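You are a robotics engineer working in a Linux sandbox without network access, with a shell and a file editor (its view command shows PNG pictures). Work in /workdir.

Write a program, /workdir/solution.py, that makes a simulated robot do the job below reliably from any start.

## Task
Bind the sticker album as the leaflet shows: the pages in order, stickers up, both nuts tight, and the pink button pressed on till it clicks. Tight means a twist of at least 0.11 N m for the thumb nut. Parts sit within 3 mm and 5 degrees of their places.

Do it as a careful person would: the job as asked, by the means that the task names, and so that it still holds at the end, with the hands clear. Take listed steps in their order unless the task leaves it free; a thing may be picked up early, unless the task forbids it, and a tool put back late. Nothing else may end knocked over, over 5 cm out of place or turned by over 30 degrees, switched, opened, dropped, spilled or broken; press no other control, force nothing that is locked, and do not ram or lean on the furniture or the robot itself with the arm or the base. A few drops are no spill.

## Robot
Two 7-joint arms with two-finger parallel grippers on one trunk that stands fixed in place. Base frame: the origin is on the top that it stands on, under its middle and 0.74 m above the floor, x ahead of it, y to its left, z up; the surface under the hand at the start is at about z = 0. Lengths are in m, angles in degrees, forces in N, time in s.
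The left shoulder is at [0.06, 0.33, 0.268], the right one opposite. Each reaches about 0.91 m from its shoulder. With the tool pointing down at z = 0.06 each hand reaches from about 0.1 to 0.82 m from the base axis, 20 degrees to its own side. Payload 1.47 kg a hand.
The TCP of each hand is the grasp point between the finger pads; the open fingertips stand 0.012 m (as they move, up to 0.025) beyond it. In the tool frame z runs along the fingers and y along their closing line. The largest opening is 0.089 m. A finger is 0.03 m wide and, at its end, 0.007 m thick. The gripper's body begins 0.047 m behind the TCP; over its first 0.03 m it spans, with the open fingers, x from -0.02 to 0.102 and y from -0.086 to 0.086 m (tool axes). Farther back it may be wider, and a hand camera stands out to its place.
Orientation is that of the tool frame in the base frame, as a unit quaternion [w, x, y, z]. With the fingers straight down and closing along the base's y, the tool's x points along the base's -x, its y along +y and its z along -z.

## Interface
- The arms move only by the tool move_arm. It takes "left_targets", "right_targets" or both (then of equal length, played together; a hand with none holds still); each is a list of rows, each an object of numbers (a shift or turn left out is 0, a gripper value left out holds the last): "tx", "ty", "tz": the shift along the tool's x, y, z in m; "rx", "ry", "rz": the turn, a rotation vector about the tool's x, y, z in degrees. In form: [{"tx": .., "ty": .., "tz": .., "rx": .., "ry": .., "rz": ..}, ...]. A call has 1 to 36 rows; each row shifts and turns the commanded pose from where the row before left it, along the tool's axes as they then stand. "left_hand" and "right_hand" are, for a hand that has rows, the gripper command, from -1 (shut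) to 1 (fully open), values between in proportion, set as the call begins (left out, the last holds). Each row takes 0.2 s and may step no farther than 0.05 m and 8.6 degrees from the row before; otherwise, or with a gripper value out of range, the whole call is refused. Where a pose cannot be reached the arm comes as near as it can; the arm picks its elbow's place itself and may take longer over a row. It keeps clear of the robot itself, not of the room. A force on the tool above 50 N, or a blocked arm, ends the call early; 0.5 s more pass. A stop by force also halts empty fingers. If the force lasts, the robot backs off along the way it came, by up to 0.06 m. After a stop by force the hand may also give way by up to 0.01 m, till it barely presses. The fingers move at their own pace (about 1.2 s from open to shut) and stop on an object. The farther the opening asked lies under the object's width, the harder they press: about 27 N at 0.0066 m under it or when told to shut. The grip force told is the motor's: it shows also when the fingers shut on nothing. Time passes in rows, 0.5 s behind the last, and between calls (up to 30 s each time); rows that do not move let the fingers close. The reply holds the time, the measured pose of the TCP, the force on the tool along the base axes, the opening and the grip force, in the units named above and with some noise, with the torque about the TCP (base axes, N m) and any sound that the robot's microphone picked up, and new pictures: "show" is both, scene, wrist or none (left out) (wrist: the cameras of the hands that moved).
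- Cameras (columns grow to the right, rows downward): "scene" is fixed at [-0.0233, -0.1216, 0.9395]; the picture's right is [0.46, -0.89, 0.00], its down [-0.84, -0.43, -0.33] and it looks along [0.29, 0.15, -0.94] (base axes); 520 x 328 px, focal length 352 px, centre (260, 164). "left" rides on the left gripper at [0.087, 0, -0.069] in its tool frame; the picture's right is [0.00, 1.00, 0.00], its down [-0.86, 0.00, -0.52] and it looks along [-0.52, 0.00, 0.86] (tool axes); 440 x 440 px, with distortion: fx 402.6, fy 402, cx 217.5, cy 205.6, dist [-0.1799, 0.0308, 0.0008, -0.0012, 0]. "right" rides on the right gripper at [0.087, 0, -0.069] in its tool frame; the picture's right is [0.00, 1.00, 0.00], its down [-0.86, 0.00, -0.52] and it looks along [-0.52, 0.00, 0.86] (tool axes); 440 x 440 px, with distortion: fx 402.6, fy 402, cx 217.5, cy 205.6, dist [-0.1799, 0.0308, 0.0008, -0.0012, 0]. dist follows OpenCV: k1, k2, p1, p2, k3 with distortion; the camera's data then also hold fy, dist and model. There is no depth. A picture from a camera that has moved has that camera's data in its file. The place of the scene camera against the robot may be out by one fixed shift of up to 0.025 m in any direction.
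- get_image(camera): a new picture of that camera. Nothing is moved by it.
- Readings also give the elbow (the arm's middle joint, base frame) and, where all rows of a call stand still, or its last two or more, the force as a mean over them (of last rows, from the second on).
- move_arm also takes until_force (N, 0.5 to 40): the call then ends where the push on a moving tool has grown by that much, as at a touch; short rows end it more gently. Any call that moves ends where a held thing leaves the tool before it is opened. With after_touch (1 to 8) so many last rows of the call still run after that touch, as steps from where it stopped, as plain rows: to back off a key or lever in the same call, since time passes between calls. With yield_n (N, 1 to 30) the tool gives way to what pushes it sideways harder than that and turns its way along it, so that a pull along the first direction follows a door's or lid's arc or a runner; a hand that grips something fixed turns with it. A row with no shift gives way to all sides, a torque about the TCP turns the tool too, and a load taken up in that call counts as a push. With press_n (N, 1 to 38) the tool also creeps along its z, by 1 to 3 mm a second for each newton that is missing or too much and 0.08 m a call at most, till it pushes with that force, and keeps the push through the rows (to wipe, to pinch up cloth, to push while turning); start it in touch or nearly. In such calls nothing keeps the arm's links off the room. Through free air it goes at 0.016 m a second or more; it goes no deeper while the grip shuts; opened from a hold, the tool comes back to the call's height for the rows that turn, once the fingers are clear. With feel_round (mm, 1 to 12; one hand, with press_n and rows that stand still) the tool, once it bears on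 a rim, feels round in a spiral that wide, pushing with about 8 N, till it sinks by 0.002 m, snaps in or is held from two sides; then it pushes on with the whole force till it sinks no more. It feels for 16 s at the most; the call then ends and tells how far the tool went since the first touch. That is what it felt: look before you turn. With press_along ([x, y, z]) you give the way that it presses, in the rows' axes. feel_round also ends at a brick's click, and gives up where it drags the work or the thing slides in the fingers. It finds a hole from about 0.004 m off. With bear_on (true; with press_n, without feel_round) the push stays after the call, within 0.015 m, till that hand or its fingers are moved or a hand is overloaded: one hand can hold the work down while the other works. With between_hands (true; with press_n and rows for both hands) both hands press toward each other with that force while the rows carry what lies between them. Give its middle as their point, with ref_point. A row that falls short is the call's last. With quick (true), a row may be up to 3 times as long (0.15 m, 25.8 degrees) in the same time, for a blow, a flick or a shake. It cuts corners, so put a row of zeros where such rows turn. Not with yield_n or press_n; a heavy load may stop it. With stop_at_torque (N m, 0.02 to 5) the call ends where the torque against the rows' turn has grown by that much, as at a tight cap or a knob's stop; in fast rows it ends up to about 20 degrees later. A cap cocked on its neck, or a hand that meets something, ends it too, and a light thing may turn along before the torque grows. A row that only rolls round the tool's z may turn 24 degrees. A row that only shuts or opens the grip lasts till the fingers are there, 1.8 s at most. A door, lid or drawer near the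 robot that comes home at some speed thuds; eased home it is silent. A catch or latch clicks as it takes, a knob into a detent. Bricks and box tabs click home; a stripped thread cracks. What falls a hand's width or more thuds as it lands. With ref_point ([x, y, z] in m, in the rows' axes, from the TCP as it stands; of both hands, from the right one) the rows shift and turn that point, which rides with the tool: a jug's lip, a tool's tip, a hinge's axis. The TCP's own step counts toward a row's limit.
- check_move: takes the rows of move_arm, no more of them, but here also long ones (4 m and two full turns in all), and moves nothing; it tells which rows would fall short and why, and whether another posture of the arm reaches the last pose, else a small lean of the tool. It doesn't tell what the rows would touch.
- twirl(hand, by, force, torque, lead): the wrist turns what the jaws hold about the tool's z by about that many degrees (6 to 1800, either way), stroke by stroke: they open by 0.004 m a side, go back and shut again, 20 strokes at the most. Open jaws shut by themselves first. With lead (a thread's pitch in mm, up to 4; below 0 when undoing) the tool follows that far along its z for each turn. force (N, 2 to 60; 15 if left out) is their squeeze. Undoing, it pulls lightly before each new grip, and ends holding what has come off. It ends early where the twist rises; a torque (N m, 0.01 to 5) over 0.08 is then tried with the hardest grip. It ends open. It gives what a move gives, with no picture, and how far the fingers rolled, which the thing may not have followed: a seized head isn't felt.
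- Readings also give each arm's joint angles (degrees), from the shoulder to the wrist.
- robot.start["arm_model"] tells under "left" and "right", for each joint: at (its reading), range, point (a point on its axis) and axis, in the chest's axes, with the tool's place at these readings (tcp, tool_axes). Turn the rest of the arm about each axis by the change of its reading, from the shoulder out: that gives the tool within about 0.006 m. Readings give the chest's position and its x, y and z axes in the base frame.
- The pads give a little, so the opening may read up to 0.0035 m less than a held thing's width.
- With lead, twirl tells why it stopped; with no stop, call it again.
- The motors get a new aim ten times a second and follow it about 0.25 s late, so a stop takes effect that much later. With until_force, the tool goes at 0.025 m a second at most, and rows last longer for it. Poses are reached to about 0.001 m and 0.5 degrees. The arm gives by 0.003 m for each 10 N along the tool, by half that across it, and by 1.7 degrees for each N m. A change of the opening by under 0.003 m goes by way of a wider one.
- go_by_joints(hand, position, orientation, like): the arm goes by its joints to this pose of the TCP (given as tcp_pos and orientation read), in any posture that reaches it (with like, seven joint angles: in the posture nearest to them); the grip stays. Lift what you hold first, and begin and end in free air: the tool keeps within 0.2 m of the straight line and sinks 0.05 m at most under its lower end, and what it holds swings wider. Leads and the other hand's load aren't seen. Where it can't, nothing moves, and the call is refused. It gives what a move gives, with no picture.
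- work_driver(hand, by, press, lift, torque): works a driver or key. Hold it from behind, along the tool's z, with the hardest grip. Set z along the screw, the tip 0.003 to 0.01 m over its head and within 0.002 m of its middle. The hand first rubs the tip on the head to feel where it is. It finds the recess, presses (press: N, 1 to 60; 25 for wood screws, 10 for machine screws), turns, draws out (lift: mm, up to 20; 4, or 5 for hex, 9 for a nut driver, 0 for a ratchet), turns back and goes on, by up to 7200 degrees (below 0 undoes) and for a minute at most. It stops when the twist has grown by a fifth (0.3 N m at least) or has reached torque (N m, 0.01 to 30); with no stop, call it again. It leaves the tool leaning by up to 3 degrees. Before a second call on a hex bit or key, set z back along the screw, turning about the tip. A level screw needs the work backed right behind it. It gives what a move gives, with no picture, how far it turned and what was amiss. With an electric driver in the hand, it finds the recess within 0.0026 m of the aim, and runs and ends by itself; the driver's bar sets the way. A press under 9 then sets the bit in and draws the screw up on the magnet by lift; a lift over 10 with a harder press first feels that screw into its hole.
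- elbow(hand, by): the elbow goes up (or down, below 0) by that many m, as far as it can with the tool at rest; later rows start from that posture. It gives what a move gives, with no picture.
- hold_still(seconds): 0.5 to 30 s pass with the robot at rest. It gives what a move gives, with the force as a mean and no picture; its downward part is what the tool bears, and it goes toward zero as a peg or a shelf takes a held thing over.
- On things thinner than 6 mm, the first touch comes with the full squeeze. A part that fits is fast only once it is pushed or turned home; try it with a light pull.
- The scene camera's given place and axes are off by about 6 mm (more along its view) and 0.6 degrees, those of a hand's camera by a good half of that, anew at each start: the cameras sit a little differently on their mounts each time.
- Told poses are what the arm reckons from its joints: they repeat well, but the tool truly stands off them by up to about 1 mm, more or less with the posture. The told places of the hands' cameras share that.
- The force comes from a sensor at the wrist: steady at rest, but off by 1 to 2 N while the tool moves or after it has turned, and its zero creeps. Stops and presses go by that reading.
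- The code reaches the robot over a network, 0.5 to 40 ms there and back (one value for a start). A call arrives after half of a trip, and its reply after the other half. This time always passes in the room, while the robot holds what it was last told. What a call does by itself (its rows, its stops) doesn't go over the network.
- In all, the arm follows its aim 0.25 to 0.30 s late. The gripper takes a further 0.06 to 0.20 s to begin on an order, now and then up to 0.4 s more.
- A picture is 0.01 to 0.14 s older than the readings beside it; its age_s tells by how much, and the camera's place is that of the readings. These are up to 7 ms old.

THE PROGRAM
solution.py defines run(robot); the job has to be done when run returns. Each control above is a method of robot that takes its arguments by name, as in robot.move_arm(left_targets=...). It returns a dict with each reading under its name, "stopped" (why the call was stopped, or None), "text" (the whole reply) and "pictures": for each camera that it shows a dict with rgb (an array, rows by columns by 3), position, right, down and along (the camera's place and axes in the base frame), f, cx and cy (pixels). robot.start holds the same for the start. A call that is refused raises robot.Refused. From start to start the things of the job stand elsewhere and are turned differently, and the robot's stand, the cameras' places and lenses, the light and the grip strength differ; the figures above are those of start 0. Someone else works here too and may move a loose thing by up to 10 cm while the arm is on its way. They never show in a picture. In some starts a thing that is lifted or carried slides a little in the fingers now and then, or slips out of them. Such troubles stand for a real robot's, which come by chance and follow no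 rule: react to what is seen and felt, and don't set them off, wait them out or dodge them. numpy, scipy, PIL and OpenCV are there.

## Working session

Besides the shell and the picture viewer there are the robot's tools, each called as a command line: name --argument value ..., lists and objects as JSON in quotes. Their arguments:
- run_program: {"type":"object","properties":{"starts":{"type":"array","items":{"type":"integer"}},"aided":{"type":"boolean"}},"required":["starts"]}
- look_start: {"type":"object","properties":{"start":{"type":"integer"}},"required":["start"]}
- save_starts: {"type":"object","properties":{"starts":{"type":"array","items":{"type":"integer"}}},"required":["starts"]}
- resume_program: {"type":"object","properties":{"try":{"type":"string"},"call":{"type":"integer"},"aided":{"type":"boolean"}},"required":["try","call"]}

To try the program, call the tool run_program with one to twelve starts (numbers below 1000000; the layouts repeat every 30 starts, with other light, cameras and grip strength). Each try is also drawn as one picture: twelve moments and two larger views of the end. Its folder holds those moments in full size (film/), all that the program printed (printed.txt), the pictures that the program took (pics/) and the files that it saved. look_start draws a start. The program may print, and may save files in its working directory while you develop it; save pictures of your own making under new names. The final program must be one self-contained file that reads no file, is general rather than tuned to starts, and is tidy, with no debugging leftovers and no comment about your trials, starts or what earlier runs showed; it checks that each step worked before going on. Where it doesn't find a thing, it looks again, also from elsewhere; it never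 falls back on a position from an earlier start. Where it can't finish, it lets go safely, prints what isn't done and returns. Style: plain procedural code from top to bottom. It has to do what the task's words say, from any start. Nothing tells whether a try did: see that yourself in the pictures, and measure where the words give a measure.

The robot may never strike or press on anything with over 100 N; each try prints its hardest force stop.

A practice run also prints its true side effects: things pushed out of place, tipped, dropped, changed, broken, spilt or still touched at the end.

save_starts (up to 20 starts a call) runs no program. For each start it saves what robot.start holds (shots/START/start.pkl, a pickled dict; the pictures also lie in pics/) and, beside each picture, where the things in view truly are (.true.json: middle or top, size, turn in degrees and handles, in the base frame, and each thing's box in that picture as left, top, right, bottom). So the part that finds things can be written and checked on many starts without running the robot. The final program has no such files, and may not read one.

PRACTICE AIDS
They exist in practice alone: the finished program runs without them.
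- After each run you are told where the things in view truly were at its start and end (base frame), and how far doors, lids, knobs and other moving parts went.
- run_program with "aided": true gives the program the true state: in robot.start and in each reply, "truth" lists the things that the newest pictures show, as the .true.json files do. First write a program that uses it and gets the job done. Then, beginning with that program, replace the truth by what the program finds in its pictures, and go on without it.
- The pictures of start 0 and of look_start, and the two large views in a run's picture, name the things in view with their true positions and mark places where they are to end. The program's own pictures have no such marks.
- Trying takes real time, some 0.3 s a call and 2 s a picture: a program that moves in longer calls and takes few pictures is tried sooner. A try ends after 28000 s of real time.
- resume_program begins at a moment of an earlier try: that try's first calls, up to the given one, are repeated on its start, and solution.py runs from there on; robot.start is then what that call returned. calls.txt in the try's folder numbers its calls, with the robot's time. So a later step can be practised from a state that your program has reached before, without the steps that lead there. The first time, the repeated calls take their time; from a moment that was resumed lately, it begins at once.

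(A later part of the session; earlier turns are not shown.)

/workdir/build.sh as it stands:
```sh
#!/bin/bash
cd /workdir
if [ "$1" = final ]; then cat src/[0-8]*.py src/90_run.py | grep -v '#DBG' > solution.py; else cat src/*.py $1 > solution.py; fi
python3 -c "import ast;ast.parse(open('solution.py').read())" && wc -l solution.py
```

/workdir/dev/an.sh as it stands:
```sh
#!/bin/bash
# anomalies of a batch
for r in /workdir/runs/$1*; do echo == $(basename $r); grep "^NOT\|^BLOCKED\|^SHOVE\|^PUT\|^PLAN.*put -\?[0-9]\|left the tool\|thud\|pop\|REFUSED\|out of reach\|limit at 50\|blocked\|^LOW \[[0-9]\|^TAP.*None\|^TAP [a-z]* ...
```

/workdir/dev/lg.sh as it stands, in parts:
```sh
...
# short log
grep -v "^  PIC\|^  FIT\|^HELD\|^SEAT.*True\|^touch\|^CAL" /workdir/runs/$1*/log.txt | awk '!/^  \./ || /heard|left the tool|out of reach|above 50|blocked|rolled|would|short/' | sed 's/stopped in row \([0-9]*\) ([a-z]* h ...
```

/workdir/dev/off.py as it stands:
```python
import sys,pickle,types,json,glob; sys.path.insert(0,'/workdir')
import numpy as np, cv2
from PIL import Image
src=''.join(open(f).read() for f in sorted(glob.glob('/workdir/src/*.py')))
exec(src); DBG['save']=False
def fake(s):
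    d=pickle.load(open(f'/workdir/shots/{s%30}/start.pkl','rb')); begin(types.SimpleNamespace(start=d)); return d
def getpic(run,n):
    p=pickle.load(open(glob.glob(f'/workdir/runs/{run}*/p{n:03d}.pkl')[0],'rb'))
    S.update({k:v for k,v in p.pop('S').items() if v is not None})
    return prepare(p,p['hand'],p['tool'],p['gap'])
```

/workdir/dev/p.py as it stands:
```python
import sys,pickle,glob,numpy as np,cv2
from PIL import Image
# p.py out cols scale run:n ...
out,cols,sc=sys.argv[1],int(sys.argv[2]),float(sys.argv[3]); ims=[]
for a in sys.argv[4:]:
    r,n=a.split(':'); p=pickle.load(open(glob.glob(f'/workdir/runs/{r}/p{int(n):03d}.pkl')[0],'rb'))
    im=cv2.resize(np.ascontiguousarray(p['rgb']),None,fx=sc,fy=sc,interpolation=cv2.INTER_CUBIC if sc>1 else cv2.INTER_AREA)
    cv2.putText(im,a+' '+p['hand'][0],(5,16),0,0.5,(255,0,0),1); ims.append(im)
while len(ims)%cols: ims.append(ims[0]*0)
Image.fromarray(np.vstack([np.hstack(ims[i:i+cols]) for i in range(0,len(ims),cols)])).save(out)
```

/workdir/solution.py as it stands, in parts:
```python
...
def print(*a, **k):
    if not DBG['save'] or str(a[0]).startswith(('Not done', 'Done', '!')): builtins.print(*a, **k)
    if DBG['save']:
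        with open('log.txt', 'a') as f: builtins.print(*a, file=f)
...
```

run_program --starts '[288,275,285,289,270,271,272,273,276,277,280,296]' --aided true

```text
start 288: the program ran to its end; ended at 883 s after 388 calls; force stops 0; side effects: none; picture: runs/039_start288/film.png
truly, at the start (base frame, m): sticker page middle [0.322, -0.114, 0.018], turned -90.0 degrees; sticker page middle [0.422, 0.336, 0.018], turned -90.0 degrees; sticker page middle [0.222, -0.114, 0.018], turned -90.0 degrees; sticker page middle [0.222, 0.336, 0.018], turned -90.0 degrees; sticker page middle [0.422, -0.114, 0.018], turned -90.0 degrees; sticker page middle [0.322, 0.336, 0.018], turned -90.0 degrees; album cover middle [0.432, 0.111, 0.021], turned -90.0 degrees; spine bar middle [0.207, 0.111, 0.02], turned -90.0 degrees; thumb nut middle [0.369, 0.013, 0.016], turned -83.0 degrees; press button middle [0.379, 0.117, 0.015], turned 101.0 degrees; album back middle [0.322, 0.111, 0.027], turned -90.0 degrees; cream project board middle [0.322, 0.111, 0.009], turned -90.0 degrees; sticker album leaflet middle [0.621, 0.01, 0.133], turned -91.0 degrees; ball of twine middle [0.662, -0.4, 0.035], turned 90.0 degrees
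truly, at the end (base frame, m): sticker page middle [0.319, 0.112, 0.014], turned -90.0 degrees; sticker page middle [0.319, 0.112, 0.017], turned -90.0 degrees; sticker page middle [0.318, 0.112, 0.019], turned -89.0 degrees; sticker page middle [0.318, 0.112, 0.022], turned -89.0 degrees; sticker page middle [0.318, 0.111, 0.024], turned -89.0 degrees; sticker page middle [0.318, 0.111, 0.027], turned -89.0 degrees; album cover middle [0.322, 0.112, 0.031], turned -89.0 degrees; spine bar middle [0.338, 0.112, 0.034], turned -90.0 degrees; thumb nut middle [0.339, 0.072, 0.043], turned -152.0 degrees; thumb nut middle [0.339, 0.152, 0.043], turned 179.0 degrees; press button middle [0.31, 0.07, 0.037], turned 104.0 degrees; ball of twine middle [0.662, -0.4, 0.035], turned 90.0 degrees
Done: the album is bound.

start 275: the program ran to its end; ended at 1049 s after 520 calls; force stops 0; side effects: none; picture: runs/039_start275/film.png
truly, at the start (base frame, m): sticker page middle [0.372, -0.114, 0.018], turned -90.0 degrees; sticker page middle [0.471, 0.336, 0.018], turned -90.0 degrees; sticker page middle [0.272, -0.114, 0.018], turned -90.0 degrees; sticker page middle [0.271, 0.336, 0.018], turned -90.0 degrees; sticker page middle [0.472, -0.114, 0.018], turned -90.0 degrees; sticker page middle [0.371, 0.336, 0.018], turned -90.0 degrees; album cover middle [0.482, 0.111, 0.021], turned -90.0 degrees; spine bar middle [0.257, 0.111, 0.02], turned -90.0 degrees; thumb nut middle [0.229, -0.018, 0.016], turned -7.0 degrees; press button middle [0.198, -0.138, 0.006], turned -97.0 degrees; album back middle [0.372, 0.111, 0.027], turned -90.0 degrees; cream project board middle [0.372, 0.111, 0.009], turned -90.0 degrees; sticker album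 leaflet middle [0.658, 0.124, 0.133], turned -93.0 degrees; ball of twine middle [0.712, -0.399, 0.035], turned 90.0 degrees
truly, at the end (base frame, m): sticker page middle [0.368, 0.111, 0.014], turned -90.0 degrees; sticker page middle [0.368, 0.11, 0.017], turned -90.0 degrees; sticker page middle [0.368, 0.111, 0.019], turned -90.0 degrees; sticker page middle [0.368, 0.11, 0.022], turned -90.0 degrees; sticker page middle [0.368, 0.111, 0.024], turned -90.0 degrees; sticker page middle [0.368, 0.11, 0.027], turned -90.0 degrees; album cover middle [0.371, 0.11, 0.031], turned -90.0 degrees; spine bar middle [0.388, 0.111, 0.034], turned -90.0 degrees; thumb nut middle [0.388, 0.151, 0.043], turned -6.0 degrees; thumb nut middle [0.389, 0.071, 0.043], turned 2.0 degrees; press button middle [0.36, 0.068, 0.037], turned 142.0 degrees; ball of twine middle [0.712, -0.399, 0.035], turned 90.0 degrees
Done: the album is bound.

start 285: the program ran to its end; ended at 615 s after 335 calls; force stops 0; side effects: none; picture: runs/039_start285/film.png
truly, at the start (base frame, m): sticker page middle [0.321, -0.164, 0.018], turned -90.0 degrees; sticker page middle [0.421, 0.286, 0.018], turned -90.0 degrees; sticker page middle [0.221, -0.164, 0.018], turned -90.0 degrees; sticker page middle [0.221, 0.286, 0.018], turned -90.0 degrees; sticker page middle [0.421, -0.164, 0.018], turned -90.0 degrees; sticker page middle [0.321, 0.286, 0.018], turned -90.0 degrees; album cover middle [0.432, 0.061, 0.021], turned -90.0 degrees; spine bar middle [0.207, 0.061, 0.02], turned -90.0 degrees; thumb nut middle [0.09, 0.223, 0.007], turned 14.0 degrees; thumb nut middle [0.173, 0.202, 0.016], turned -109.0 degrees; press button middle [0.358, -0.313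, 0.006], turned 32.0 degrees; album back middle [0.322, 0.061, 0.027], turned -90.0 degrees; sticker album leaflet middle [0.609, 0.068, 0.133], turned -89.0 degrees; cream project board middle [0.322, 0.061, 0.009], turned -90.0 degrees; ball of twine middle [0.662, -0.45, 0.035], turned 90.0 degrees
truly, at the end (base frame, m): sticker page middle [0.317, 0.06, 0.022], turned -90.0 degrees; sticker page middle [0.318, 0.06, 0.024], turned -90.0 degrees; sticker page middle [0.318, 0.06, 0.027], turned -90.0 degrees; album cover middle [0.321, 0.06, 0.031], turned -90.0 degrees; spine bar middle [0.338, 0.061, 0.034], turned -90.0 degrees; thumb nut middle [0.052, 0.28, 0.007], turned 15.0 degrees; thumb nut middle [0.339, 0.02, 0.043], turned -97.0 degrees; press button middle [0.358, -0.313, 0.006], turned 32.0 degrees; succulent middle [0.662, 0.561, 0.053], turned 90.0 degrees; folded blue t-shirt middle [0.497, 0.811, 0.03], turned -89.0 degrees; ball of twine middle [0.662, -0.45, 0.035], turned 90.0 degrees
Not done: second nut, button (a nut was not found)

start 289: the program ran to its end; ended at 916 s after 433 calls; force stops 0; side effects: none; picture: runs/039_start289/film.png
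truly, at the start (base frame, m): sticker page middle [0.322, -0.164, 0.018], turned -90.0 degrees; sticker page middle [0.422, 0.286, 0.018], turned -90.0 degrees; sticker page middle [0.222, -0.164, 0.018], turned -90.0 degrees; sticker page middle [0.222, 0.286, 0.018], turned -90.0 degrees; sticker page middle [0.422, -0.164, 0.018], turned -90.0 degrees; sticker page middle [0.322, 0.286, 0.018], turned -90.0 degrees; album cover middle [0.432, 0.061, 0.021], turned -90.0 degrees; spine bar middle [0.207, 0.061, 0.02], turned -90.0 degrees; thumb nut middle [0.078, -0.048, 0.007], turned 172.0 degrees; thumb nut middle [0.118, 0.098, 0.007], turned 119.0 degrees; press button middle [0.316, -0.03, 0.015], turned 124.0 degrees; sticker album leaflet middle [0.609, 0.03, 0.133], turned -94.0 degrees; album back middle [0.322, 0.061, 0.027], turned -90.0 degrees; cream project board middle [0.322, 0.061, 0.009], turned -90.0 degrees; ball of twine middle [0.662, -0.45, 0.035], turned 90.0 degrees
truly, at the end (base frame, m): sticker page middle [0.318, 0.062, 0.014], turned -90.0 degrees; sticker page middle [0.319, 0.061, 0.017], turned -91.0 degrees; sticker page middle [0.318, 0.062, 0.019], turned -90.0 degrees; sticker page middle [0.318, 0.062, 0.022], turned -90.0 degrees; sticker page middle [0.318, 0.062, 0.024], turned -90.0 degrees; sticker page middle [0.319, 0.062, 0.027], turned -91.0 degrees; album cover middle [0.322, 0.061, 0.031], turned -91.0 degrees; spine bar middle [0.339, 0.061, 0.034], turned -91.0 degrees; thumb nut middle [0.339, 0.102, 0.043], turned 82.0 degrees; thumb nut middle [0.338, 0.022, 0.043], turned 108.0 degrees; press button middle [0.31, 0.02, 0.037], turned 36.0 degrees; ball of twine middle [0.662, -0.45, 0.035], turned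 90.0 degrees
Done: the album is bound.

start 270: the program ran to its end; ended at 817 s after 360 calls; force stops 0; side effects: none; picture: runs/039_start270/film.png
truly, at the start (base frame, m): sticker page middle [0.322, -0.164, 0.018], turned -90.0 degrees; sticker page middle [0.421, 0.286, 0.018], turned -90.0 degrees; sticker page middle [0.222, -0.164, 0.018], turned -90.0 degrees; sticker page middle [0.221, 0.286, 0.018], turned -90.0 degrees; sticker page middle [0.422, -0.164, 0.018], turned -90.0 degrees; sticker page middle [0.321, 0.286, 0.018], turned -90.0 degrees; album cover middle [0.432, 0.061, 0.021], turned -90.0 degrees; spine bar middle [0.207, 0.061, 0.02], turned -90.0 degrees; thumb nut middle [0.382, 0.178, 0.016], turned -52.0 degrees; thumb nut middle [0.396, 0.381, 0.007], turned 34.0 degrees; press button middle [0.328, 0.156, 0.015], turned 109.0 degrees; album back middle [0.322, 0.061, 0.027], turned -90.0 degrees; cream project board middle [0.322, 0.061, 0.009], turned -90.0 degrees; sticker album leaflet middle [0.608, 0.032, 0.133], turned -88.0 degrees
truly, at the end (base frame, m): sticker page middle [0.319, 0.061, 0.014], turned -91.0 degrees; sticker page middle [0.319, 0.061, 0.017], turned -90.0 degrees; sticker page middle [0.318, 0.06, 0.019], turned -90.0 degrees; sticker page middle [0.319, 0.061, 0.022], turned -90.0 degrees; sticker page middle [0.318, 0.061, 0.027], turned -91.0 degrees; album cover middle [0.322, 0.06, 0.031], turned -90.0 degrees; spine bar middle [0.339, 0.061, 0.034], turned -90.0 degrees; thumb nut middle [0.339, 0.101, 0.043], turned -133.0 degrees; thumb nut middle [0.338, 0.021, 0.043], turned -143.0 degrees; press button middle [0.31, 0.019, 0.037], turned -174.0 degrees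; folded blue t-shirt middle [0.497, 0.811, 0.03], turned -89.0 degrees; ball of twine middle [0.662, -0.449, 0.035], turned 90.0 degrees
Done: the album is bound.

start 271: the program ran to its end; ended at 971 s after 454 calls; force stops 0; side effects: none; picture: runs/039_start271/film.png
truly, at the start (base frame, m): sticker page middle [0.372, -0.214, 0.018], turned -90.0 degrees; sticker page middle [0.472, 0.236, 0.018], turned -90.0 degrees; sticker page middle [0.272, -0.214, 0.018], turned -90.0 degrees; sticker page middle [0.272, 0.236, 0.018], turned -90.0 degrees; sticker page middle [0.472, -0.214, 0.018], turned -90.0 degrees; sticker page middle [0.372, 0.236, 0.018], turned -90.0 degrees; album cover middle [0.482, 0.011, 0.021], turned -90.0 degrees; spine bar middle [0.257, 0.011, 0.02], turned -90.0 degrees; thumb nut middle [0.411, 0.113, 0.016], turned 62.0 degrees; thumb nut middle [0.528, 0.364, 0.007], turned 34.0 degrees; press button middle [0.138, -0.032, 0.006], turned 127.0 degrees; sticker album leaflet middle [0.656, 0.021, 0.133], turned -92.0 degrees; album back middle [0.372, 0.011, 0.027], turned -90.0 degrees; cream project board middle [0.372, 0.011, 0.009], turned -90.0 degrees; ball of twine middle [0.712, -0.5, 0.035], turned 90.0 degrees
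truly, at the end (base frame, m): sticker page middle [0.368, 0.011, 0.019], turned -90.0 degrees; sticker page middle [0.368, 0.011, 0.022], turned -90.0 degrees; sticker page middle [0.368, 0.012, 0.024], turned -91.0 degrees; sticker page middle [0.369, 0.011, 0.027], turned -90.0 degrees; album cover middle [0.372, 0.011, 0.031], turned -90.0 degrees; spine bar middle [0.389, 0.011, 0.034], turned -90.0 degrees; thumb nut middle [0.388, -0.029, 0.043], turned -12.0 degrees; thumb nut middle [0.389, 0.051, 0.043], turned -97.0 degrees; press button middle [0.36, -0.031, 0.037], turned -172.0 degrees; folded blue t-shirt middle [0.547, 0.761, 0.03], turned -89.0 degrees; succulent middle [0.712, 0.511, 0.053], turned 90.0 degrees; folded blue t-shirt middle [0.553, 0.766, 0.01], turned -91.0 degrees
Done: the album is bound.

start 272: the program ran to its end; ended at 828 s after 380 calls; force stops 0; side effects: none; picture: runs/039_start272/film.png
truly, at the start (base frame, m): sticker page middle [0.372, -0.314, 0.018], turned -90.0 degrees; sticker page middle [0.471, 0.136, 0.018], turned -90.0 degrees; sticker page middle [0.272, -0.314, 0.018], turned -90.0 degrees; sticker page middle [0.271, 0.136, 0.018], turned -90.0 degrees; sticker page middle [0.472, -0.314, 0.018], turned -90.0 degrees; sticker page middle [0.371, 0.136, 0.018], turned -90.0 degrees; album cover middle [0.482, -0.089, 0.021], turned -90.0 degrees; spine bar middle [0.257, -0.089, 0.02], turned -90.0 degrees; thumb nut middle [0.196, 0.232, 0.007], turned 83.0 degrees; thumb nut middle [0.518, -0.222, 0.016], turned -69.0 degrees; press button middle [0.177, -0.173, 0.006], turned 83.0 degrees; sticker album leaflet middle [0.657, -0.144, 0.133], turned -92.0 degrees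; album back middle [0.372, -0.089, 0.027], turned -90.0 degrees; cream project board middle [0.372, -0.089, 0.009], turned -90.0 degrees; ball of twine middle [0.712, -0.599, 0.035], turned 90.0 degrees
truly, at the end (base frame, m): sticker page middle [0.368, -0.09, 0.019], turned -90.0 degrees; sticker page middle [0.369, -0.09, 0.022], turned -90.0 degrees; sticker page middle [0.369, -0.089, 0.024], turned -90.0 degrees; sticker page middle [0.369, -0.09, 0.027], turned -90.0 degrees; album cover middle [0.373, -0.089, 0.031], turned -90.0 degrees; spine bar middle [0.39, -0.089, 0.034], turned -90.0 degrees; thumb nut middle [0.389, -0.05, 0.043], turned 81.0 degrees; thumb nut middle [0.39, -0.13, 0.043], turned -92.0 degrees; press button middle [0.361, -0.131, 0.037], turned 128.0 degrees
Done: the album is bound.

start 273: the program ran to its end; ended at 808 s after 360 calls; force stops 0; side effects: none; picture: runs/039_start273/film.png
truly, at the start (base frame, m): sticker page middle [0.322, -0.214, 0.018], turned -90.0 degrees; sticker page middle [0.422, 0.236, 0.018], turned -90.0 degrees; sticker page middle [0.222, -0.214, 0.018], turned -90.0 degrees; sticker page middle [0.222, 0.236, 0.018], turned -90.0 degrees; sticker page middle [0.422, -0.214, 0.018], turned -90.0 degrees; sticker page middle [0.322, 0.236, 0.018], turned -90.0 degrees; album cover middle [0.432, 0.011, 0.021], turned -90.0 degrees; spine bar middle [0.207, 0.011, 0.02], turned -90.0 degrees; thumb nut middle [0.457, -0.082, 0.016], turned 20.0 degrees; thumb nut middle [0.327, -0.099, 0.016], turned -88.0 degrees; press button middle [0.118, -0.026, 0.006], turned -7.0 degrees; sticker album leaflet middle [0.619, 0.029, 0.133], turned -92.0 degrees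; album back middle [0.322, 0.011, 0.027], turned -90.0 degrees; cream project board middle [0.322, 0.011, 0.009], turned -90.0 degrees; ball of twine middle [0.662, -0.5, 0.035], turned 90.0 degrees
truly, at the end (base frame, m): sticker page middle [0.318, 0.01, 0.014], turned -89.0 degrees; sticker page middle [0.318, 0.01, 0.017], turned -89.0 degrees; sticker page middle [0.318, 0.011, 0.022], turned -89.0 degrees; sticker page middle [0.318, 0.01, 0.024], turned -89.0 degrees; sticker page middle [0.318, 0.011, 0.027], turned -89.0 degrees; album cover middle [0.322, 0.011, 0.031], turned -89.0 degrees; spine bar middle [0.338, 0.012, 0.034], turned -89.0 degrees; thumb nut middle [0.338, 0.051, 0.043], turned 84.0 degrees; thumb nut middle [0.34, -0.029, 0.043], turned -63.0 degrees; press button middle [0.311, -0.032, 0.037], turned 38.0 degrees; succulent middle [0.662, 0.511, 0.053], turned 90.0 degrees; folded blue t-shirt middle [0.497, 0.761, 0.03], turned -89.0 degrees; folded blue t-shirt middle [0.503, 0.766, 0.01], turned -91.0 degrees; ball of twine middle [0.662, -0.5, 0.035], turned 90.0 degrees
Done: the album is bound.

start 276: the program ran to its end; ended at 970 s after 457 calls; force stops 0; side effects: none; picture: runs/039_start276/film.png
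truly, at the start (base frame, m): sticker page middle [0.322, -0.164, 0.018], turned -90.0 degrees; sticker page middle [0.421, 0.286, 0.018], turned -90.0 degrees; sticker page middle [0.222, -0.164, 0.018], turned -90.0 degrees; sticker page middle [0.221, 0.286, 0.018], turned -90.0 degrees; sticker page middle [0.422, -0.164, 0.018], turned -90.0 degrees; sticker page middle [0.321, 0.286, 0.018], turned -90.0 degrees; album cover middle [0.432, 0.061, 0.021], turned -90.0 degrees; spine bar middle [0.207, 0.061, 0.02], turned -90.0 degrees; thumb nut middle [0.148, 0.227, 0.007], turned -140.0 degrees; thumb nut middle [0.407, -0.039, 0.016], turned 12.0 degrees; press button middle [0.49, -0.036, 0.01], turned -16.0 degrees; sticker album leaflet middle [0.622, 0.051, 0.133], turned -92.0 degrees; album back middle [0.322, 0.061, 0.027], turned -90.0 degrees; cream project board middle [0.322, 0.061, 0.009], turned -90.0 degrees
truly, at the end (base frame, m): sticker page middle [0.319, 0.062, 0.014], turned -91.0 degrees; sticker page middle [0.319, 0.062, 0.017], turned -91.0 degrees; sticker page middle [0.318, 0.061, 0.019], turned -91.0 degrees; sticker page middle [0.319, 0.061, 0.022], turned -91.0 degrees; sticker page middle [0.318, 0.061, 0.024], turned -91.0 degrees; sticker page middle [0.318, 0.061, 0.027], turned -91.0 degrees; album cover middle [0.322, 0.062, 0.031], turned -90.0 degrees; spine bar middle [0.339, 0.062, 0.034], turned -91.0 degrees; thumb nut middle [0.339, 0.102, 0.043], turned 133.0 degrees; thumb nut middle [0.338, 0.022, 0.043], turned 34.0 degrees; press button middle [0.31, 0.02, 0.037], turned -33.0 degrees; ball of twine middle [0.662, -0.449, 0.035], turned 90.0 degrees; succulent middle [0.662, 0.561, 0.053], turned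 90.0 degrees
Done: the album is bound.

start 277: the program ran to its end; ended at 886 s after 385 calls; force stops 0; side effects: none; picture: runs/039_start277/film.png
truly, at the start (base frame, m): sticker page middle [0.372, -0.114, 0.018], turned -90.0 degrees; sticker page middle [0.471, 0.336, 0.018], turned -90.0 degrees; sticker page middle [0.272, -0.114, 0.018], turned -90.0 degrees; sticker page middle [0.271, 0.336, 0.018], turned -90.0 degrees; sticker page middle [0.472, -0.114, 0.018], turned -90.0 degrees; sticker page middle [0.371, 0.336, 0.018], turned -90.0 degrees; album cover middle [0.482, 0.111, 0.021], turned -90.0 degrees; spine bar middle [0.257, 0.111, 0.02], turned -90.0 degrees; thumb nut middle [0.522, 0.014, 0.016], turned 46.0 degrees; thumb nut middle [0.43, 0.448, 0.007], turned 15.0 degrees; press button middle [0.117, 0.005, 0.006], turned -130.0 degrees; album back middle [0.372, 0.111, 0.027], turned -90.0 degrees; cream project board middle [0.372, 0.111, 0.009], turned -90.0 degrees; sticker album leaflet middle [0.666, 0.076, 0.133], turned -88.0 degrees
truly, at the end (base frame, m): sticker page middle [0.367, 0.112, 0.014], turned -90.0 degrees; sticker page middle [0.367, 0.111, 0.017], turned -90.0 degrees; sticker page middle [0.367, 0.112, 0.019], turned -91.0 degrees; sticker page middle [0.368, 0.111, 0.022], turned -90.0 degrees; sticker page middle [0.367, 0.112, 0.024], turned -90.0 degrees; sticker page middle [0.367, 0.111, 0.027], turned -90.0 degrees; album cover middle [0.371, 0.111, 0.031], turned -90.0 degrees; spine bar middle [0.388, 0.112, 0.034], turned -90.0 degrees; thumb nut middle [0.388, 0.071, 0.043], turned 27.0 degrees; thumb nut middle [0.388, 0.151, 0.043], turned -112.0 degrees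; press button middle [0.359, 0.069, 0.037], turned 161.0 degrees; succulent middle [0.712, 0.611, 0.053], turned 90.0 degrees; ball of twine middle [0.712, -0.399, 0.035], turned 90.0 degrees
Done: the album is bound.

start 280: the program ran to its end; ended at 846 s after 397 calls; force stops 0; side effects: none; picture: runs/039_start280/film.png
truly, at the start (base frame, m): sticker page middle [0.322, -0.214, 0.018], turned -90.0 degrees; sticker page middle [0.421, 0.236, 0.018], turned -90.0 degrees; sticker page middle [0.222, -0.214, 0.018], turned -90.0 degrees; sticker page middle [0.221, 0.236, 0.018], turned -90.0 degrees; sticker page middle [0.422, -0.214, 0.018], turned -90.0 degrees; sticker page middle [0.321, 0.236, 0.018], turned -90.0 degrees; album cover middle [0.432, 0.011, 0.021], turned -90.0 degrees; spine bar middle [0.207, 0.011, 0.02], turned -90.0 degrees; thumb nut middle [0.372, -0.076, 0.016], turned -65.0 degrees; thumb nut middle [0.144, -0.139, 0.007], turned 73.0 degrees; press button middle [0.362, 0.118, 0.015], turned -109.0 degrees; sticker album leaflet middle [0.614, 0.016, 0.133], turned -86.0 degrees; ball of twine middle [0.662, -0.499, 0.035], turned 90.0 degrees; album back middle [0.322, 0.011, 0.027], turned -90.0 degrees; cream project board middle [0.322, 0.011, 0.009], turned -90.0 degrees
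truly, at the end (base frame, m): sticker page middle [0.318, 0.012, 0.014], turned -89.0 degrees; sticker page middle [0.318, 0.011, 0.017], turned -89.0 degrees; sticker page middle [0.319, 0.011, 0.019], turned -89.0 degrees; sticker page middle [0.319, 0.011, 0.022], turned -89.0 degrees; sticker page middle [0.319, 0.011, 0.024], turned -89.0 degrees; sticker page middle [0.319, 0.011, 0.027], turned -89.0 degrees; album cover middle [0.323, 0.011, 0.031], turned -89.0 degrees; spine bar middle [0.339, 0.012, 0.034], turned -89.0 degrees; thumb nut middle [0.338, 0.051, 0.043], turned -74.0 degrees; thumb nut middle [0.34, -0.029, 0.043], turned -36.0 degrees; press button middle [0.311, -0.031, 0.037], turned -75.0 degrees; ball of twine middle [0.662, -0.499, 0.035], turned 90.0 degrees
Done: the album is bound.

start 296: the program ran to its end; ended at 813 s after 367 calls; force stops 0; side effects: none; picture: runs/039_start296/film.png
truly, at the start (base frame, m): sticker page middle [0.372, -0.114, 0.018], turned -90.0 degrees; sticker page middle [0.471, 0.336, 0.018], turned -90.0 degrees; sticker page middle [0.272, -0.114, 0.018], turned -90.0 degrees; sticker page middle [0.271, 0.336, 0.018], turned -90.0 degrees; sticker page middle [0.472, -0.114, 0.018], turned -90.0 degrees; sticker page middle [0.371, 0.336, 0.018], turned -90.0 degrees; album cover middle [0.482, 0.111, 0.021], turned -90.0 degrees; spine bar middle [0.257, 0.111, 0.02], turned -90.0 degrees; thumb nut middle [0.5, -0.01, 0.016], turned -159.0 degrees; thumb nut middle [0.301, 0.14, 0.016], turned -92.0 degrees; press button middle [0.302, 0.057, 0.015], turned 59.0 degrees; album back middle [0.372, 0.111, 0.027], turned -90.0 degrees; cream project board middle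 [0.372, 0.111, 0.009], turned -90.0 degrees; sticker album leaflet middle [0.663, 0.195, 0.133], turned -89.0 degrees; ball of twine middle [0.712, -0.399, 0.035], turned 90.0 degrees
truly, at the end (base frame, m): sticker page middle [0.369, 0.112, 0.014], turned -90.0 degrees; sticker page middle [0.368, 0.111, 0.017], turned -90.0 degrees; sticker page middle [0.368, 0.111, 0.019], turned -90.0 degrees; sticker page middle [0.368, 0.111, 0.022], turned -90.0 degrees; sticker page middle [0.369, 0.111, 0.024], turned -90.0 degrees; sticker page middle [0.369, 0.111, 0.027], turned -90.0 degrees; album cover middle [0.372, 0.111, 0.031], turned -90.0 degrees; spine bar middle [0.389, 0.111, 0.034], turned -90.0 degrees; thumb nut middle [0.389, 0.072, 0.043], turned -99.0 degrees; thumb nut middle [0.389, 0.152, 0.043], turned 165.0 degrees; press button middle [0.36, 0.069, 0.037], turned 105.0 degrees; ball of twine middle [0.712, -0.399, 0.035], turned 90.0 degrees
Done: the album is bound.
```

```bash
cd /workdir; dev/an.sh 039 | cut -c1-140 | head -70; grep -h "^LOAD" runs/039*/log.txt | tr '\n' ' '; awk '/^STATE  at/{f=1} f' runs/039_start285/log.txt | grep -v "^  FIT\|rise<travel\|swing<travel\|travel<measure\|settle<\|turn_tight\|press_on\|<park" | sed 's/stopped in row \([0-9]*\) ([a-z]* hand): the force on the tool changed.*/TOUCH/; s/np.float64//g; s/el[-0-9.]* J4,7=[-0-9,]* J5,6=[-0-9,]*//; s/ e \(None\|\[[^]]*\]\)//' | cut -c1-130 | head -80
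```

```text
== 039_start270
BLOCKED orange
== 039_start271
  .140 195s r carry<thread_flat [398.7 -49.3 76.6] y-90 s0 the held thing left the tool
NOT SEATED blue
  .156 221s r rise<take_flat [416.7 -124.2 37.8] y-91 s0 the held thing left the tool
NOT SEATED blue
SHOVE left [435.0 17.4 34.4 | -0.0 0.0 1.2] [436.5 -52.5 34.4 | -0.0 0.0 1.2]
NOT SEATED blue
== 039_start272
BLOCKED blue
== 039_start273
== 039_start275
BLOCKED purple
PLAN nut 1.13 right yaw 135 lean 25 put 25 held [10.7  0.  20.9] left 0
  .311 578s r carry_low<put_on_pin [221.0 244.5 49.5] y-147 s13 the held thing left the tool
PLAN nut 1.38 right yaw -180 lean 15 put 15 held [ 9.9  0.  20.9] left 0
  .347 638s r rise<park [324.6 260.0 132.8] y-114 s15 right hand out of reach, approached as far as the arm can: row 3 (row 3: the
  .373 677s l carry_low<put_on_pin [374.7 175.6 81.9] y116 s0 the held thing left the tool
PLAN button 1.01 left yaw -180 lean 0 put 0 held [ 9.   0.  19.6] left 0
== 039_start276
PLAN nut 1.05 right yaw -180 lean 25 put 25 held [10.7  0.  21.1] left 0
  .300 563s r carry_low<put_on_pin [217.4 221.4 49.4] y-163 s19 the held thing left the tool
  .331 613s r carry_low<put_on_pin [269.7 161.4 67.6] y-110 s0 the held thing left the tool
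PLAN button 1.89 left yaw -180 lean -25 put -65 held [-11.4   0.   22.5] left 1
== 039_start277
== 039_start280
== 039_start285
PLAN nut 1.18 right yaw 120 lean 25 put 25 held [10.7  0.  21. ] left 0
== 039_start288
PLAN nut 1.15 right yaw 105 lean 25 put 25 held [10.5  0.  20.5] left 0
== 039_start289
BLOCKED orange
BLOCKED cover
REFUSED it found no way there; nothing moved [77.6 -99.2 150.0 | -0.0 0.0 -87.6]
  .300 578s l swing<travel [83.0 -91.1 153.0] y92 s0 left hand out of reach, approached as far as the arm can: row 27 (row 27: the
PLAN nut 0.41 left yaw 135 lean 0 put 0 held [-9.   0.  19.2] left 0
REFUSED it found no way there; nothing moved [80.8 -97.7 150.0 | -0.0 0.0 -87.2]
  .327 615s l rise<travel [80.9 -97.8 144.3] y93 s0 left hand out of reach, approached as far as the arm can: row 3 (row 3: the ar
REFUSED it found no way there; nothing moved [77.6 -99.2 150.0 | -0.0 0.0 -87.6]
  .328 616s l swing<travel [81.0 -97.7 143.9] y93 s0 left hand out of reach, approached as far as the arm can: row 1 (row 1: the a
  .329 616s l rise<travel [81.0 -97.6 143.8] y93 s0 left hand out of reach, approached as far as the arm can: row 1 (row 1: the ar
== 039_start296
STATE  at call 211
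  .216 303s r look<measure_round [227.6 217.0 126.4] y177 s0 F [-0.2, 0.0, -0.3] g88.9/0  
  PIC 36
  .220 307s r look<measure_round [155.4 150.2 96.4] y132 s0 F [-0.1, 0.0, -0.2] g88.9/0  
  PIC 37
  .224 312s r look<measure_round [117.2 129.1 96.5] y107 s0 F [-0.1, 0.0, -0.1] g88.9/0  
  PIC 38
ROUND nut [36, 37, 38] [ 90.4 223.4   6.4] tilt 2 to 123 err 0.11 cost 1.2 next ((20.8), 52) [1.0, 1.0, 1.0]
PLAN nut 1.18 right yaw 120 lean 25 put 25 held [10.7  0.  21. ] left 0
  .225 314s r set_gap<pick_round [117.2 129.1 96.4] y107 s0 F [0.1, 0.0, -0.2] g27.7/0  
  .228 318s r travel<pick_round [89.9 224.3 75.0] y120 s25 F [0.1, -0.2, -0.2] g27.7/0  
  .235 326s r feel<grip_round [89.7 224.3 30.4] y120 s25 F [-0.1, 0.2, 0.0] g27.7/0  
  .236 327s r set_gap<grip_round [89.7 224.3 30.4] y120 s25 F [0.0, 0.3, -0.1] g9.7/0  
  .237 328s r set_gap<grip_round [89.7 224.3 30.3] y120 s25 F [0.0, 0.1, 0.0] g27.7/0  
  .238 329s r rise<grip_round [89.6 224.3 90.7] y120 s25 F [-0.1, 0.2, -0.4] g27.7/0  
  .239 331s r set_gap<measure_round [89.5 224.5 90.6] y120 s25 F [0.1, 0.1, -0.4] g88.9/0  
  .243 335s r look<measure_round [229.7 214.9 126.4] y177 s0 F [0.0, -0.1, -0.2] g88.9/0  
  PIC 39
  .247 338s r look<measure_round [227.9 216.1 126.7] y177 s0 F [0.0, 0.0, -0.3] g88.9/0  
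  PIC 40
  .251 342s r look<measure_round [213.4 230.2 80.4] y-147 s0 F [0.0, 0.0, -0.4] g88.9/0  
  PIC 41
  .255 347s r look<measure_round [219.6 192.6 80.7] y168 s0 F [0.0, -0.1, -0.2] g88.9/0  
  PIC 42
  .259 351s r look<measure_round [198.4 160.6 80.5] y123 s0 F [-0.1, -0.3, -0.1] g88.9/0  
  PIC 43
ROUND nut [41, 42, 43] [173.1 202.   15.4] tilt 3 to 6 err 0.12 cost 1.9 next ((11.4), 60) [1.0, 1.0, 1.0]
PLAN nut -4.30 right yaw -120 lean 0 put None held [ 0.   0.  19.5] left 0
  .260 354s r set_gap<pick_round [198.4 160.5 80.5] y123 s0 F [0.0, -0.3, -0.3] g28.1/0  
  .263 360s r travel<pick_round [172.6 202.1 80.0] y-120 s0 F [0.0, 0.1, 0.2] g28.1/0  
  .265 363s r feel<grip_round [173.2 201.8 34.8] y-120 s0 F [-0.2, 0.0, 0.2] g28.1/0  
  .266 365s r set_gap<grip_round [173.2 201.9 34.8] y-120 s0 F [-0.1, 0.0, 0.2] g18.3/26  
  .267 366s r rise<grip_round [172.7 201.5 46.7] y-120 s0 F [-0.2, -0.2, -0.5] g18.3/26  
LOW [] 15
  .268 369s r carry_low<put_on_pin [338.6 20.6 86.3] y-90 s0 F [0.1, 0.4, 0.0] g18.3/26  
  .269 370s r set_on_pin<put_on_pin [338.6 60.7 86.1] y-90 s0 F [0.1, -0.1, -0.3] g18.3/26  
  .271 374s r feel<tap [338.4 61.0 62.4] y-90 s0 F [-0.1, -0.3, 0.8] g18.3/26  TOUCH
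REF nut 0.4
  .272 375s r rise<set_on_pin [338.4 60.8 86.4] y-90 s0 F [0.3, -0.1, -0.4] g18.3/26  
  .273 376s r load<set_on_pin [338.3 60.6 85.9] y-90 s0 F [0.2, -0.1, -0.4] g18.3/26  
  .274 378s r set_on_pin<put_on_pin [338.2 20.8 85.7] y-90 s0 F [0.2, 0.3, -0.5] g18.3/26  
  .276 382s r feel<tap [338.5 20.2 67.6] y-90 s0 F [0.0, -0.1, 0.4] g18.3/26  TOUCH
TAP nut [0. 0. 0.] 3.8
  .277 383s r set_gap<put_on_pin [338.5 20.2 67.5] y-90 s0 F [-0.1, 0.0, 0.0] g27.7/0  
HOME 0.0 False
STATE nut-40 at call 301
  .302 552s r set_gap<measure_round [338.1 20.1 99.6] y-90 s0 F [0.2, 0.0, -0.2] g88.9/0  
  .306 557s r look<measure_round [227.3 216.5 126.7] y177 s0 F [-0.2, -0.3, -0.1] g88.9/0  
  PIC 44
  .310 561s r look<measure_round [213.1 230.1 80.7] y-147 s0 F [0.1, -0.3, -0.1] g88.9/0  
  PIC 45
  .314 570s l look<sightings [321.6 -73.3 300.3] y90 s0 F [0.0, -0.5, 0.1] g88.9/0  
  PIC 46
  .317 577s r look<sightings [321.2 195.3 299.9] y-90 s0 F [-0.1, -0.3, -0.1] g88.9/0  
  PIC 47
  .320 585s l look<sightings [187.7 61.3 299.6] y-0 s0 F [-0.5, 0.3, -0.3] g88.9/0  
  PIC 48
  .322 590s l look<sightings [305.6 61.1 250.2] y180 s0 F [-0.1, -0.5, -0.1] g88.9/0  
  PIC 49
  .324 593s l look<sightings [288.7 281.2 249.8] y130 s0 F [-0.1, -0.4, -0.2] g88.9/0  
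  PIC 50
  .327 600s r look<sightings [289.3 -109.2 249.8] y-130 s0 F [-0.2, -0.4, 0.2] g88.9/0  
  PIC 51
  .330 607s l look<sightings [347.3 60.8 200.2] y0 s0 F [-0.3, 0.0, -0.4] g88.9/0  
  PIC 52
  .332 609s l look<sightings [275.7 284.8 299.8] y70 s0 F [-0.2, -0.1, -0.1] g88.9/0  
  PIC 53
Not done: second nut, button (a nut was not found)
  .333 610s l rise<lay_down [275.4 284.6 330.3] y70 s0 F [-0.1, -0.2, -0.3] g88.9/0  
  .334 612s r rise<lay_down [470.0 -339.8 409.4] y-90 s0 F [0.0, -0.3, 0.0] g88.9/0  
```

```bash
cd /workdir && python3 dev/p.py /tmp/a.png 3 0.9 039_start285:36 039_start285:38 039_start285:39 039_start285:44 039_start285:49 039_start285:50; ls runs/039_start285/film | tail -4; sed -n '/^  \.225 /,/^  \.236 /p' runs/039_start285/log.txt | cut -c1-150
```

```text
08_259s.png
09_358s.png
10_520s.png
11_615s.png
  .225 314s r set_gap<pick_round [117.2 129.1 96.4] y107 s0 e [-0.4  0.9 -0.1] F [0.1, 0.0, -0.2] g27.7/0 el-0.23 J4,7=128,162 J5,6=-8,42 
  .226 315s r rise<travel [116.9 128.6 149.7] y107 s0 e [-0.7  0.4 -0.3] F [0.3, 0.1, -0.4] g27.7/0 el-0.26 J4,7=126,158 J5,6=-3,50 
  .227 317s r swing<travel [90.3 224.3 149.9] y120 s25 e [ 0.3  0.2 -0.1] F [0.0, 0.0, 0.0] g27.7/0 el-0.23 J4,7=125,127 J5,6=19,25 
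  .228 318s r travel<pick_round [89.9 224.3 75.0] y120 s25 e [-0.1  0.2  0. ] F [0.1, -0.2, -0.2] g27.7/0 el-0.19 J4,7=127,125 J5,6=17,14 
  .229 320s r settle<grip_round [90.2 223.6 47.4] y120 s25 e [ 0.2 -0.5 -0.6] F [0.0, 0.2, 0.1] g27.7/0 el-0.17 J4,7=127,124 J5,6=17,10 
  .230 320s r settle<grip_round [90.2 223.6 47.7] y120 s25 e [ 0.2 -0.5 -0.3] F [0.0, 0.3, 0.0] g27.7/0 el-0.17 J4,7=127,124 J5,6=17,10 
  .231 321s r settle<grip_round [89.9 224.6 47.6] y120 s25 e [-0.1  0.5 -0.4] F [-0.1, 0.1, 0.1] g27.7/0 el-0.17 J4,7=127,125 J5,6=16,10 
  .232 322s r settle<grip_round [89.9 224.8 48.8] y120 s25 e [-0.1  0.7  0.8] F [0.0, 0.2, -0.1] g27.7/0 el-0.17 J4,7=127,125 J5,6=17,10 
  .233 323s r settle<grip_round [90.1 223.5 47.5] y120 s25 e [ 0.1 -0.6 -0.5] F [0.1, 0.0, 0.1] g27.7/0 el-0.17 J4,7=127,124 J5,6=17,10 
  .234 323s r settle<grip_round [90.1 223.6 47.6] y120 s25 e [ 0.1 -0.5 -0.4] F [0.1, 0.0, 0.0] g27.7/0 el-0.17 J4,7=127,124 J5,6=17,10 
  .235 326s r feel<grip_round [89.7 224.3 30.4] y120 s25 e [-0.3  0.2  0.4] F [-0.1, 0.2, 0.0] g27.7/0 el-0.16 J4,7=127,124 J5,6=16,8 
  .236 327s r set_gap<grip_round [89.7 224.3 30.4] y120 s25 e [-0.3  0.2  0.4] F [0.0, 0.3, -0.1] g9.7/0 el-0.16 J4,7=127,124 J5,6=16,8 
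```

View /tmp/a.png

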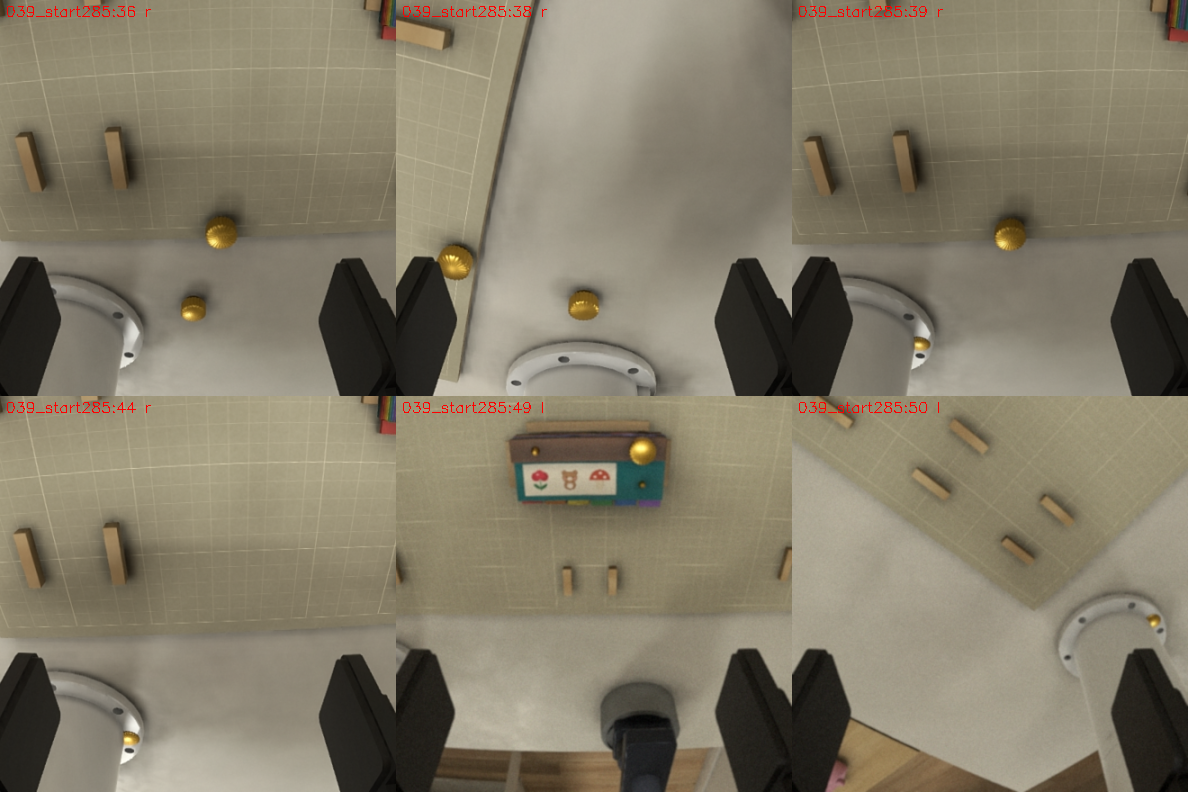

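```bash
cd /workdir && for r in 030 031 033 039; do echo $r $(cat runs/${r}_*/log.txt | grep -c "^BLOCKED") ; done; for s in 270 272 275 289; do echo == $s; grep -B9 -A1 "^BLOCKED" runs/039_start$s/log.txt | grep -v "PIC\|FIT" | sed 's/stopped in row \([0-9]*\) ([a-z]* hand): the force on the tool changed.*/TOUCH \1/; s/el[-0-9.]* J4,7=[-0-9,]* J5,6=[-0-9,]*//' | cut -c1-140 | tail -8; done
```

```text
030 4
031 5
033 1
039 5
== 270
  .67 106s l look<measure_held [322.7 60.8 77.0] y90 s0 e [-0.4  0.3 -0.2] F [0.2, 0.0, -0.1] g52.0/28  
HELD orange [-0.8 -0.6 14.6 | -0.1 0.7 -89.8]
  .68 107s l thread_flat<move_flat [321.8 60.3 73.1] y90 s1 e [0.1 0.2 0.1] F [0.2, 0.0, -0.2] g52.0/28  
  .69 108s l feel<thread_flat [321.5 60.3 64.6] y90 s1 e [-0.2  0.2 -0.4] F [0.1, 0.3, 0.0] g52.0/28  
  .70 109s l settle<thread_flat [321.6 60.1 64.9] y90 s1 e [-0.1  0.  -0.1] F [-0.1, 0.0, 0.0] g52.0/28  
  .71 111s l feel<thread_flat [322.6 59.8 60.2] y90 s1 e [ 0.9 -0.3  0. ] F [-0.1, 0.1, -0.1] g52.0/28  TOUCH 8
BLOCKED orange
  .72 113s l rise<thread_flat [321.5 59.8 77.1] y90 s1 e [-0.2 -0.3  0.1] F [-0.1, -0.2, 0.0] g52.0/28  
== 272
  .130 194s r thread_flat<move_flat [373.2 -89.9 72.2] y-90 s2 e [ 0.7 -1.  -0.4] F [0.0, 0.0, -0.3] g52.2/28  
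  .131 195s r feel<thread_flat [373.1 -89.5 64.2] y-90 s2 e [ 0.6 -0.6 -0.4] F [0.1, 0.1, -0.1] g52.2/28  
  .132 195s r settle<thread_flat [373.0 -89.6 64.1] y-90 s2 e [ 0.5 -0.7 -0.5] F [0.1, -0.1, -0.1] g52.2/28  
  .133 196s r settle<thread_flat [373.1 -89.6 64.1] y-90 s2 e [ 0.6 -0.7 -0.5] F [0.1, 0.0, -0.1] g52.2/28  
  .134 197s r settle<thread_flat [372.2 -88.9 65.2] y-90 s2 e [-0.3  0.   0.6] F [0.2, 0.0, -0.2] g52.2/28  
  .135 199s r feel<thread_flat [372.8 -88.8 59.6] y-90 s2 e [0.3 0.1 0. ] F [0.0, 0.3, 0.1] g52.2/28  TOUCH 8
BLOCKED blue
  .136 201s r rise<thread_flat [371.7 -88.7 76.6] y-90 s2 e [-0.8  0.2  0. ] F [-0.5, -0.2, -0.2] g52.2/28  
== 275
  .159 233s l look<measure_held [371.3 110.6 75.6] y90 s0 e [ 0.3 -0.3 -0.4] F [0.1, -0.1, -0.1] g52.1/28  
HELD purple [0.0 -0.1 14.6 | -0.2 0.9 -90.1]
  .160 234s l thread_flat<move_flat [371.5 110.6 72.2] y90 s1 e [ 0.6 -0.1 -0.3] F [-0.5, -0.2, -0.2] g52.1/28  
  .161 235s l feel<thread_flat [371.0 110.5 63.8] y90 s1 e [ 0.1 -0.2 -0.7] F [0.3, 0.1, 0.0] g52.1/28  
  .162 236s l settle<thread_flat [371.1 110.4 64.1] y90 s1 e [ 0.2 -0.3 -0.4] F [0.0, -0.1, 0.1] g52.1/28  
  .163 238s l feel<thread_flat [371.5 110.3 59.9] y90 s1 e [ 0.6 -0.4  0. ] F [-0.1, 0.3, 0.2] g52.1/28  TOUCH 8
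BLOCKED purple
  .164 239s l rise<thread_flat [370.6 110.7 76.3] y90 s1 e [-0.3  0.  -0.2] F [0.0, -0.1, -0.2] g52.1/28  
== 289
  .195 259s l look<measure_held [322.7 61.5 76.4] y90 s0 e [-0.1  0.1 -0.5] F [-0.2, 0.2, 0.0] g51.8/28  
HELD cover [-0.4 -0.5 13.9 | -0.0 -0.5 -90.0]
  .196 260s l thread_flat<move_flat [322.9 61.6 73.2] y90 s1 e [0.5 0.5 0.3] F [0.0, -0.1, -0.3] g51.8/28  
  .197 261s l feel<thread_flat [322.7 61.5 64.4] y90 s1 e [ 0.3  0.4 -0.5] F [0.0, 0.1, -0.5] g51.8/27  
  .198 262s l settle<thread_flat [322.6 61.5 64.5] y90 s1 e [ 0.2  0.4 -0.4] F [0.0, 0.5, -0.3] g51.8/28  
  .199 264s l feel<thread_flat [322.9 61.4 60.0] y90 s0 e [0.5 0.3 0. ] F [-0.3, 0.3, 0.7] g51.8/28  TOUCH 8
BLOCKED cover
  .200 266s l rise<thread_flat [322.5 61.5 77.3] y90 s0 e [0.1 0.4 0.4] F [0.4, -0.1, -0.5] g51.8/28  
```

```bash
cd /workdir && ./build.sh final && (python3 -m pyflakes solution.py 2>&1 | head); awk 'length>100{print FILENAME": "FNR": "length": "$0}' solution.py; grep -n "print(\|dbg\|DBG\|truth\|open(" solution.py; python3 - <<'E'
import ast,re,builtins
src=open('/workdir/solution.py').read(); t=ast.parse(src)
defs=[n.name for n in t.body if isinstance(n,(ast.FunctionDef,ast.ClassDef))]
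for n in t.body:
    if isinstance(n,ast.Assign):
        defs+= [x.id for tg in n.targets for x in ast.walk(tg) if isinstance(x,ast.Name)]
loads=[n.id for n in ast.walk(t) if isinstance(n,ast.Name) and isinstance(n.ctx,ast.Load)]
print('unused', [d for d in defs if d not in loads])
for f in t.body:
    if isinstance(f,ast.FunctionDef):
        st={n.id for n in ast.walk(f) if isinstance(n,ast.Name) and isinstance(n.ctx,ast.Store)}|{a.arg for n in ast.walk(f) if isinstance(n,ast.arguments) for a in n.args}
        ld={n.id for n in ast.walk(f) if isinstance(n,ast.Name) and isinstance(n.ctx,ast.Load)}
        if st-ld-{'_'}: print(f.name,'unused local',st-ld-{'_'})
        if st&set(defs): print(f.name,'shadows',st&set(defs))
        inner={n.name for n in ast.walk(f) if isinstance(n,ast.FunctionDef)}|{n.name for n in ast.walk(f) if isinstance(n,ast.ExceptHandler)}|{n.kwarg.arg for n in ast.walk(f) if isinstance(n,ast.arguments) and n.kwarg}
        und=ld-st-set(defs)-set(dir(builtins))-inner-{'np','cv2','suppress','chain','product','least_squares'}
        if und: print(f.name,'undefined',und)
print([i+1 for i,l in enumerate(src.split('\n')) if l.startswith('# ---') and not (src.split('\n')[i-1]=='' and src.split('\n')[i-2]=='')])
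E
```

```text
1612 solution.py
python3.13: No module named pyflakes
solution.py: 387: 101:     return BOARD_Z * np.all(np.abs(points[..., :2] - S['middle'][:2]) - margin < BOARD_HALF, axis=-1)
solution.py: 426: 106:              for thick, up in ((-0.004, 0), (0, 0), (0.004, 0), (0.008, 0), (0.013, 0.016), (0.03, 0.04))]
solution.py: 569: 103:     return (share_coloured(pic, name, apply(pose, grid([width], np.linspace(-0.055, 0.055, 30)))) > 0.5
solution.py: 605: 104:             guess = frame([*np.divide(middle, 1000), z], rot_z(wrap(2 * angle) / 2) @ rot([0, roll, 0]))
solution.py: 657: 102:     return offsets[1:-1][best[1]] + 0.25 * (a - c) / np.minimum(a - 2 * b + c, -1e-6), merit[best] > 1
solution.py: 891: 102:                 and posture(hand, [at_height(take, TRAVEL_Z), at_height(take, 0.1), take]) is not None
solution.py: 920: 103:     for sign, stroke, share in product((away, -away), (0.07, 0.045), (0.6, 1, 0, 1.3, -0.6, -1, -1.3)):
solution.py: 973: 102:         for hand, turn, take in flat_grips(name, guess, hands_for(guess[:3, 3])[::-1 if swap else 1]):
solution.py: 1586: 104:              stack=0.0, leaflet=LEAFLET_FOOT, clicked=False, mount={hand: np.zeros(7) for hand in SIDE},
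1606:        print('Done: the album is bound.')
1608:        print(f'Not done: {", ".join(left_to_do)} ({trouble})')
unused ['run']
tip_depth shadows {'gap'}
line shadows {'swing'}
fit_flat shadows {'reaches'}
bore_evidence shadows {'facing'}
fit_round unused local {'cost'}
[448]
```

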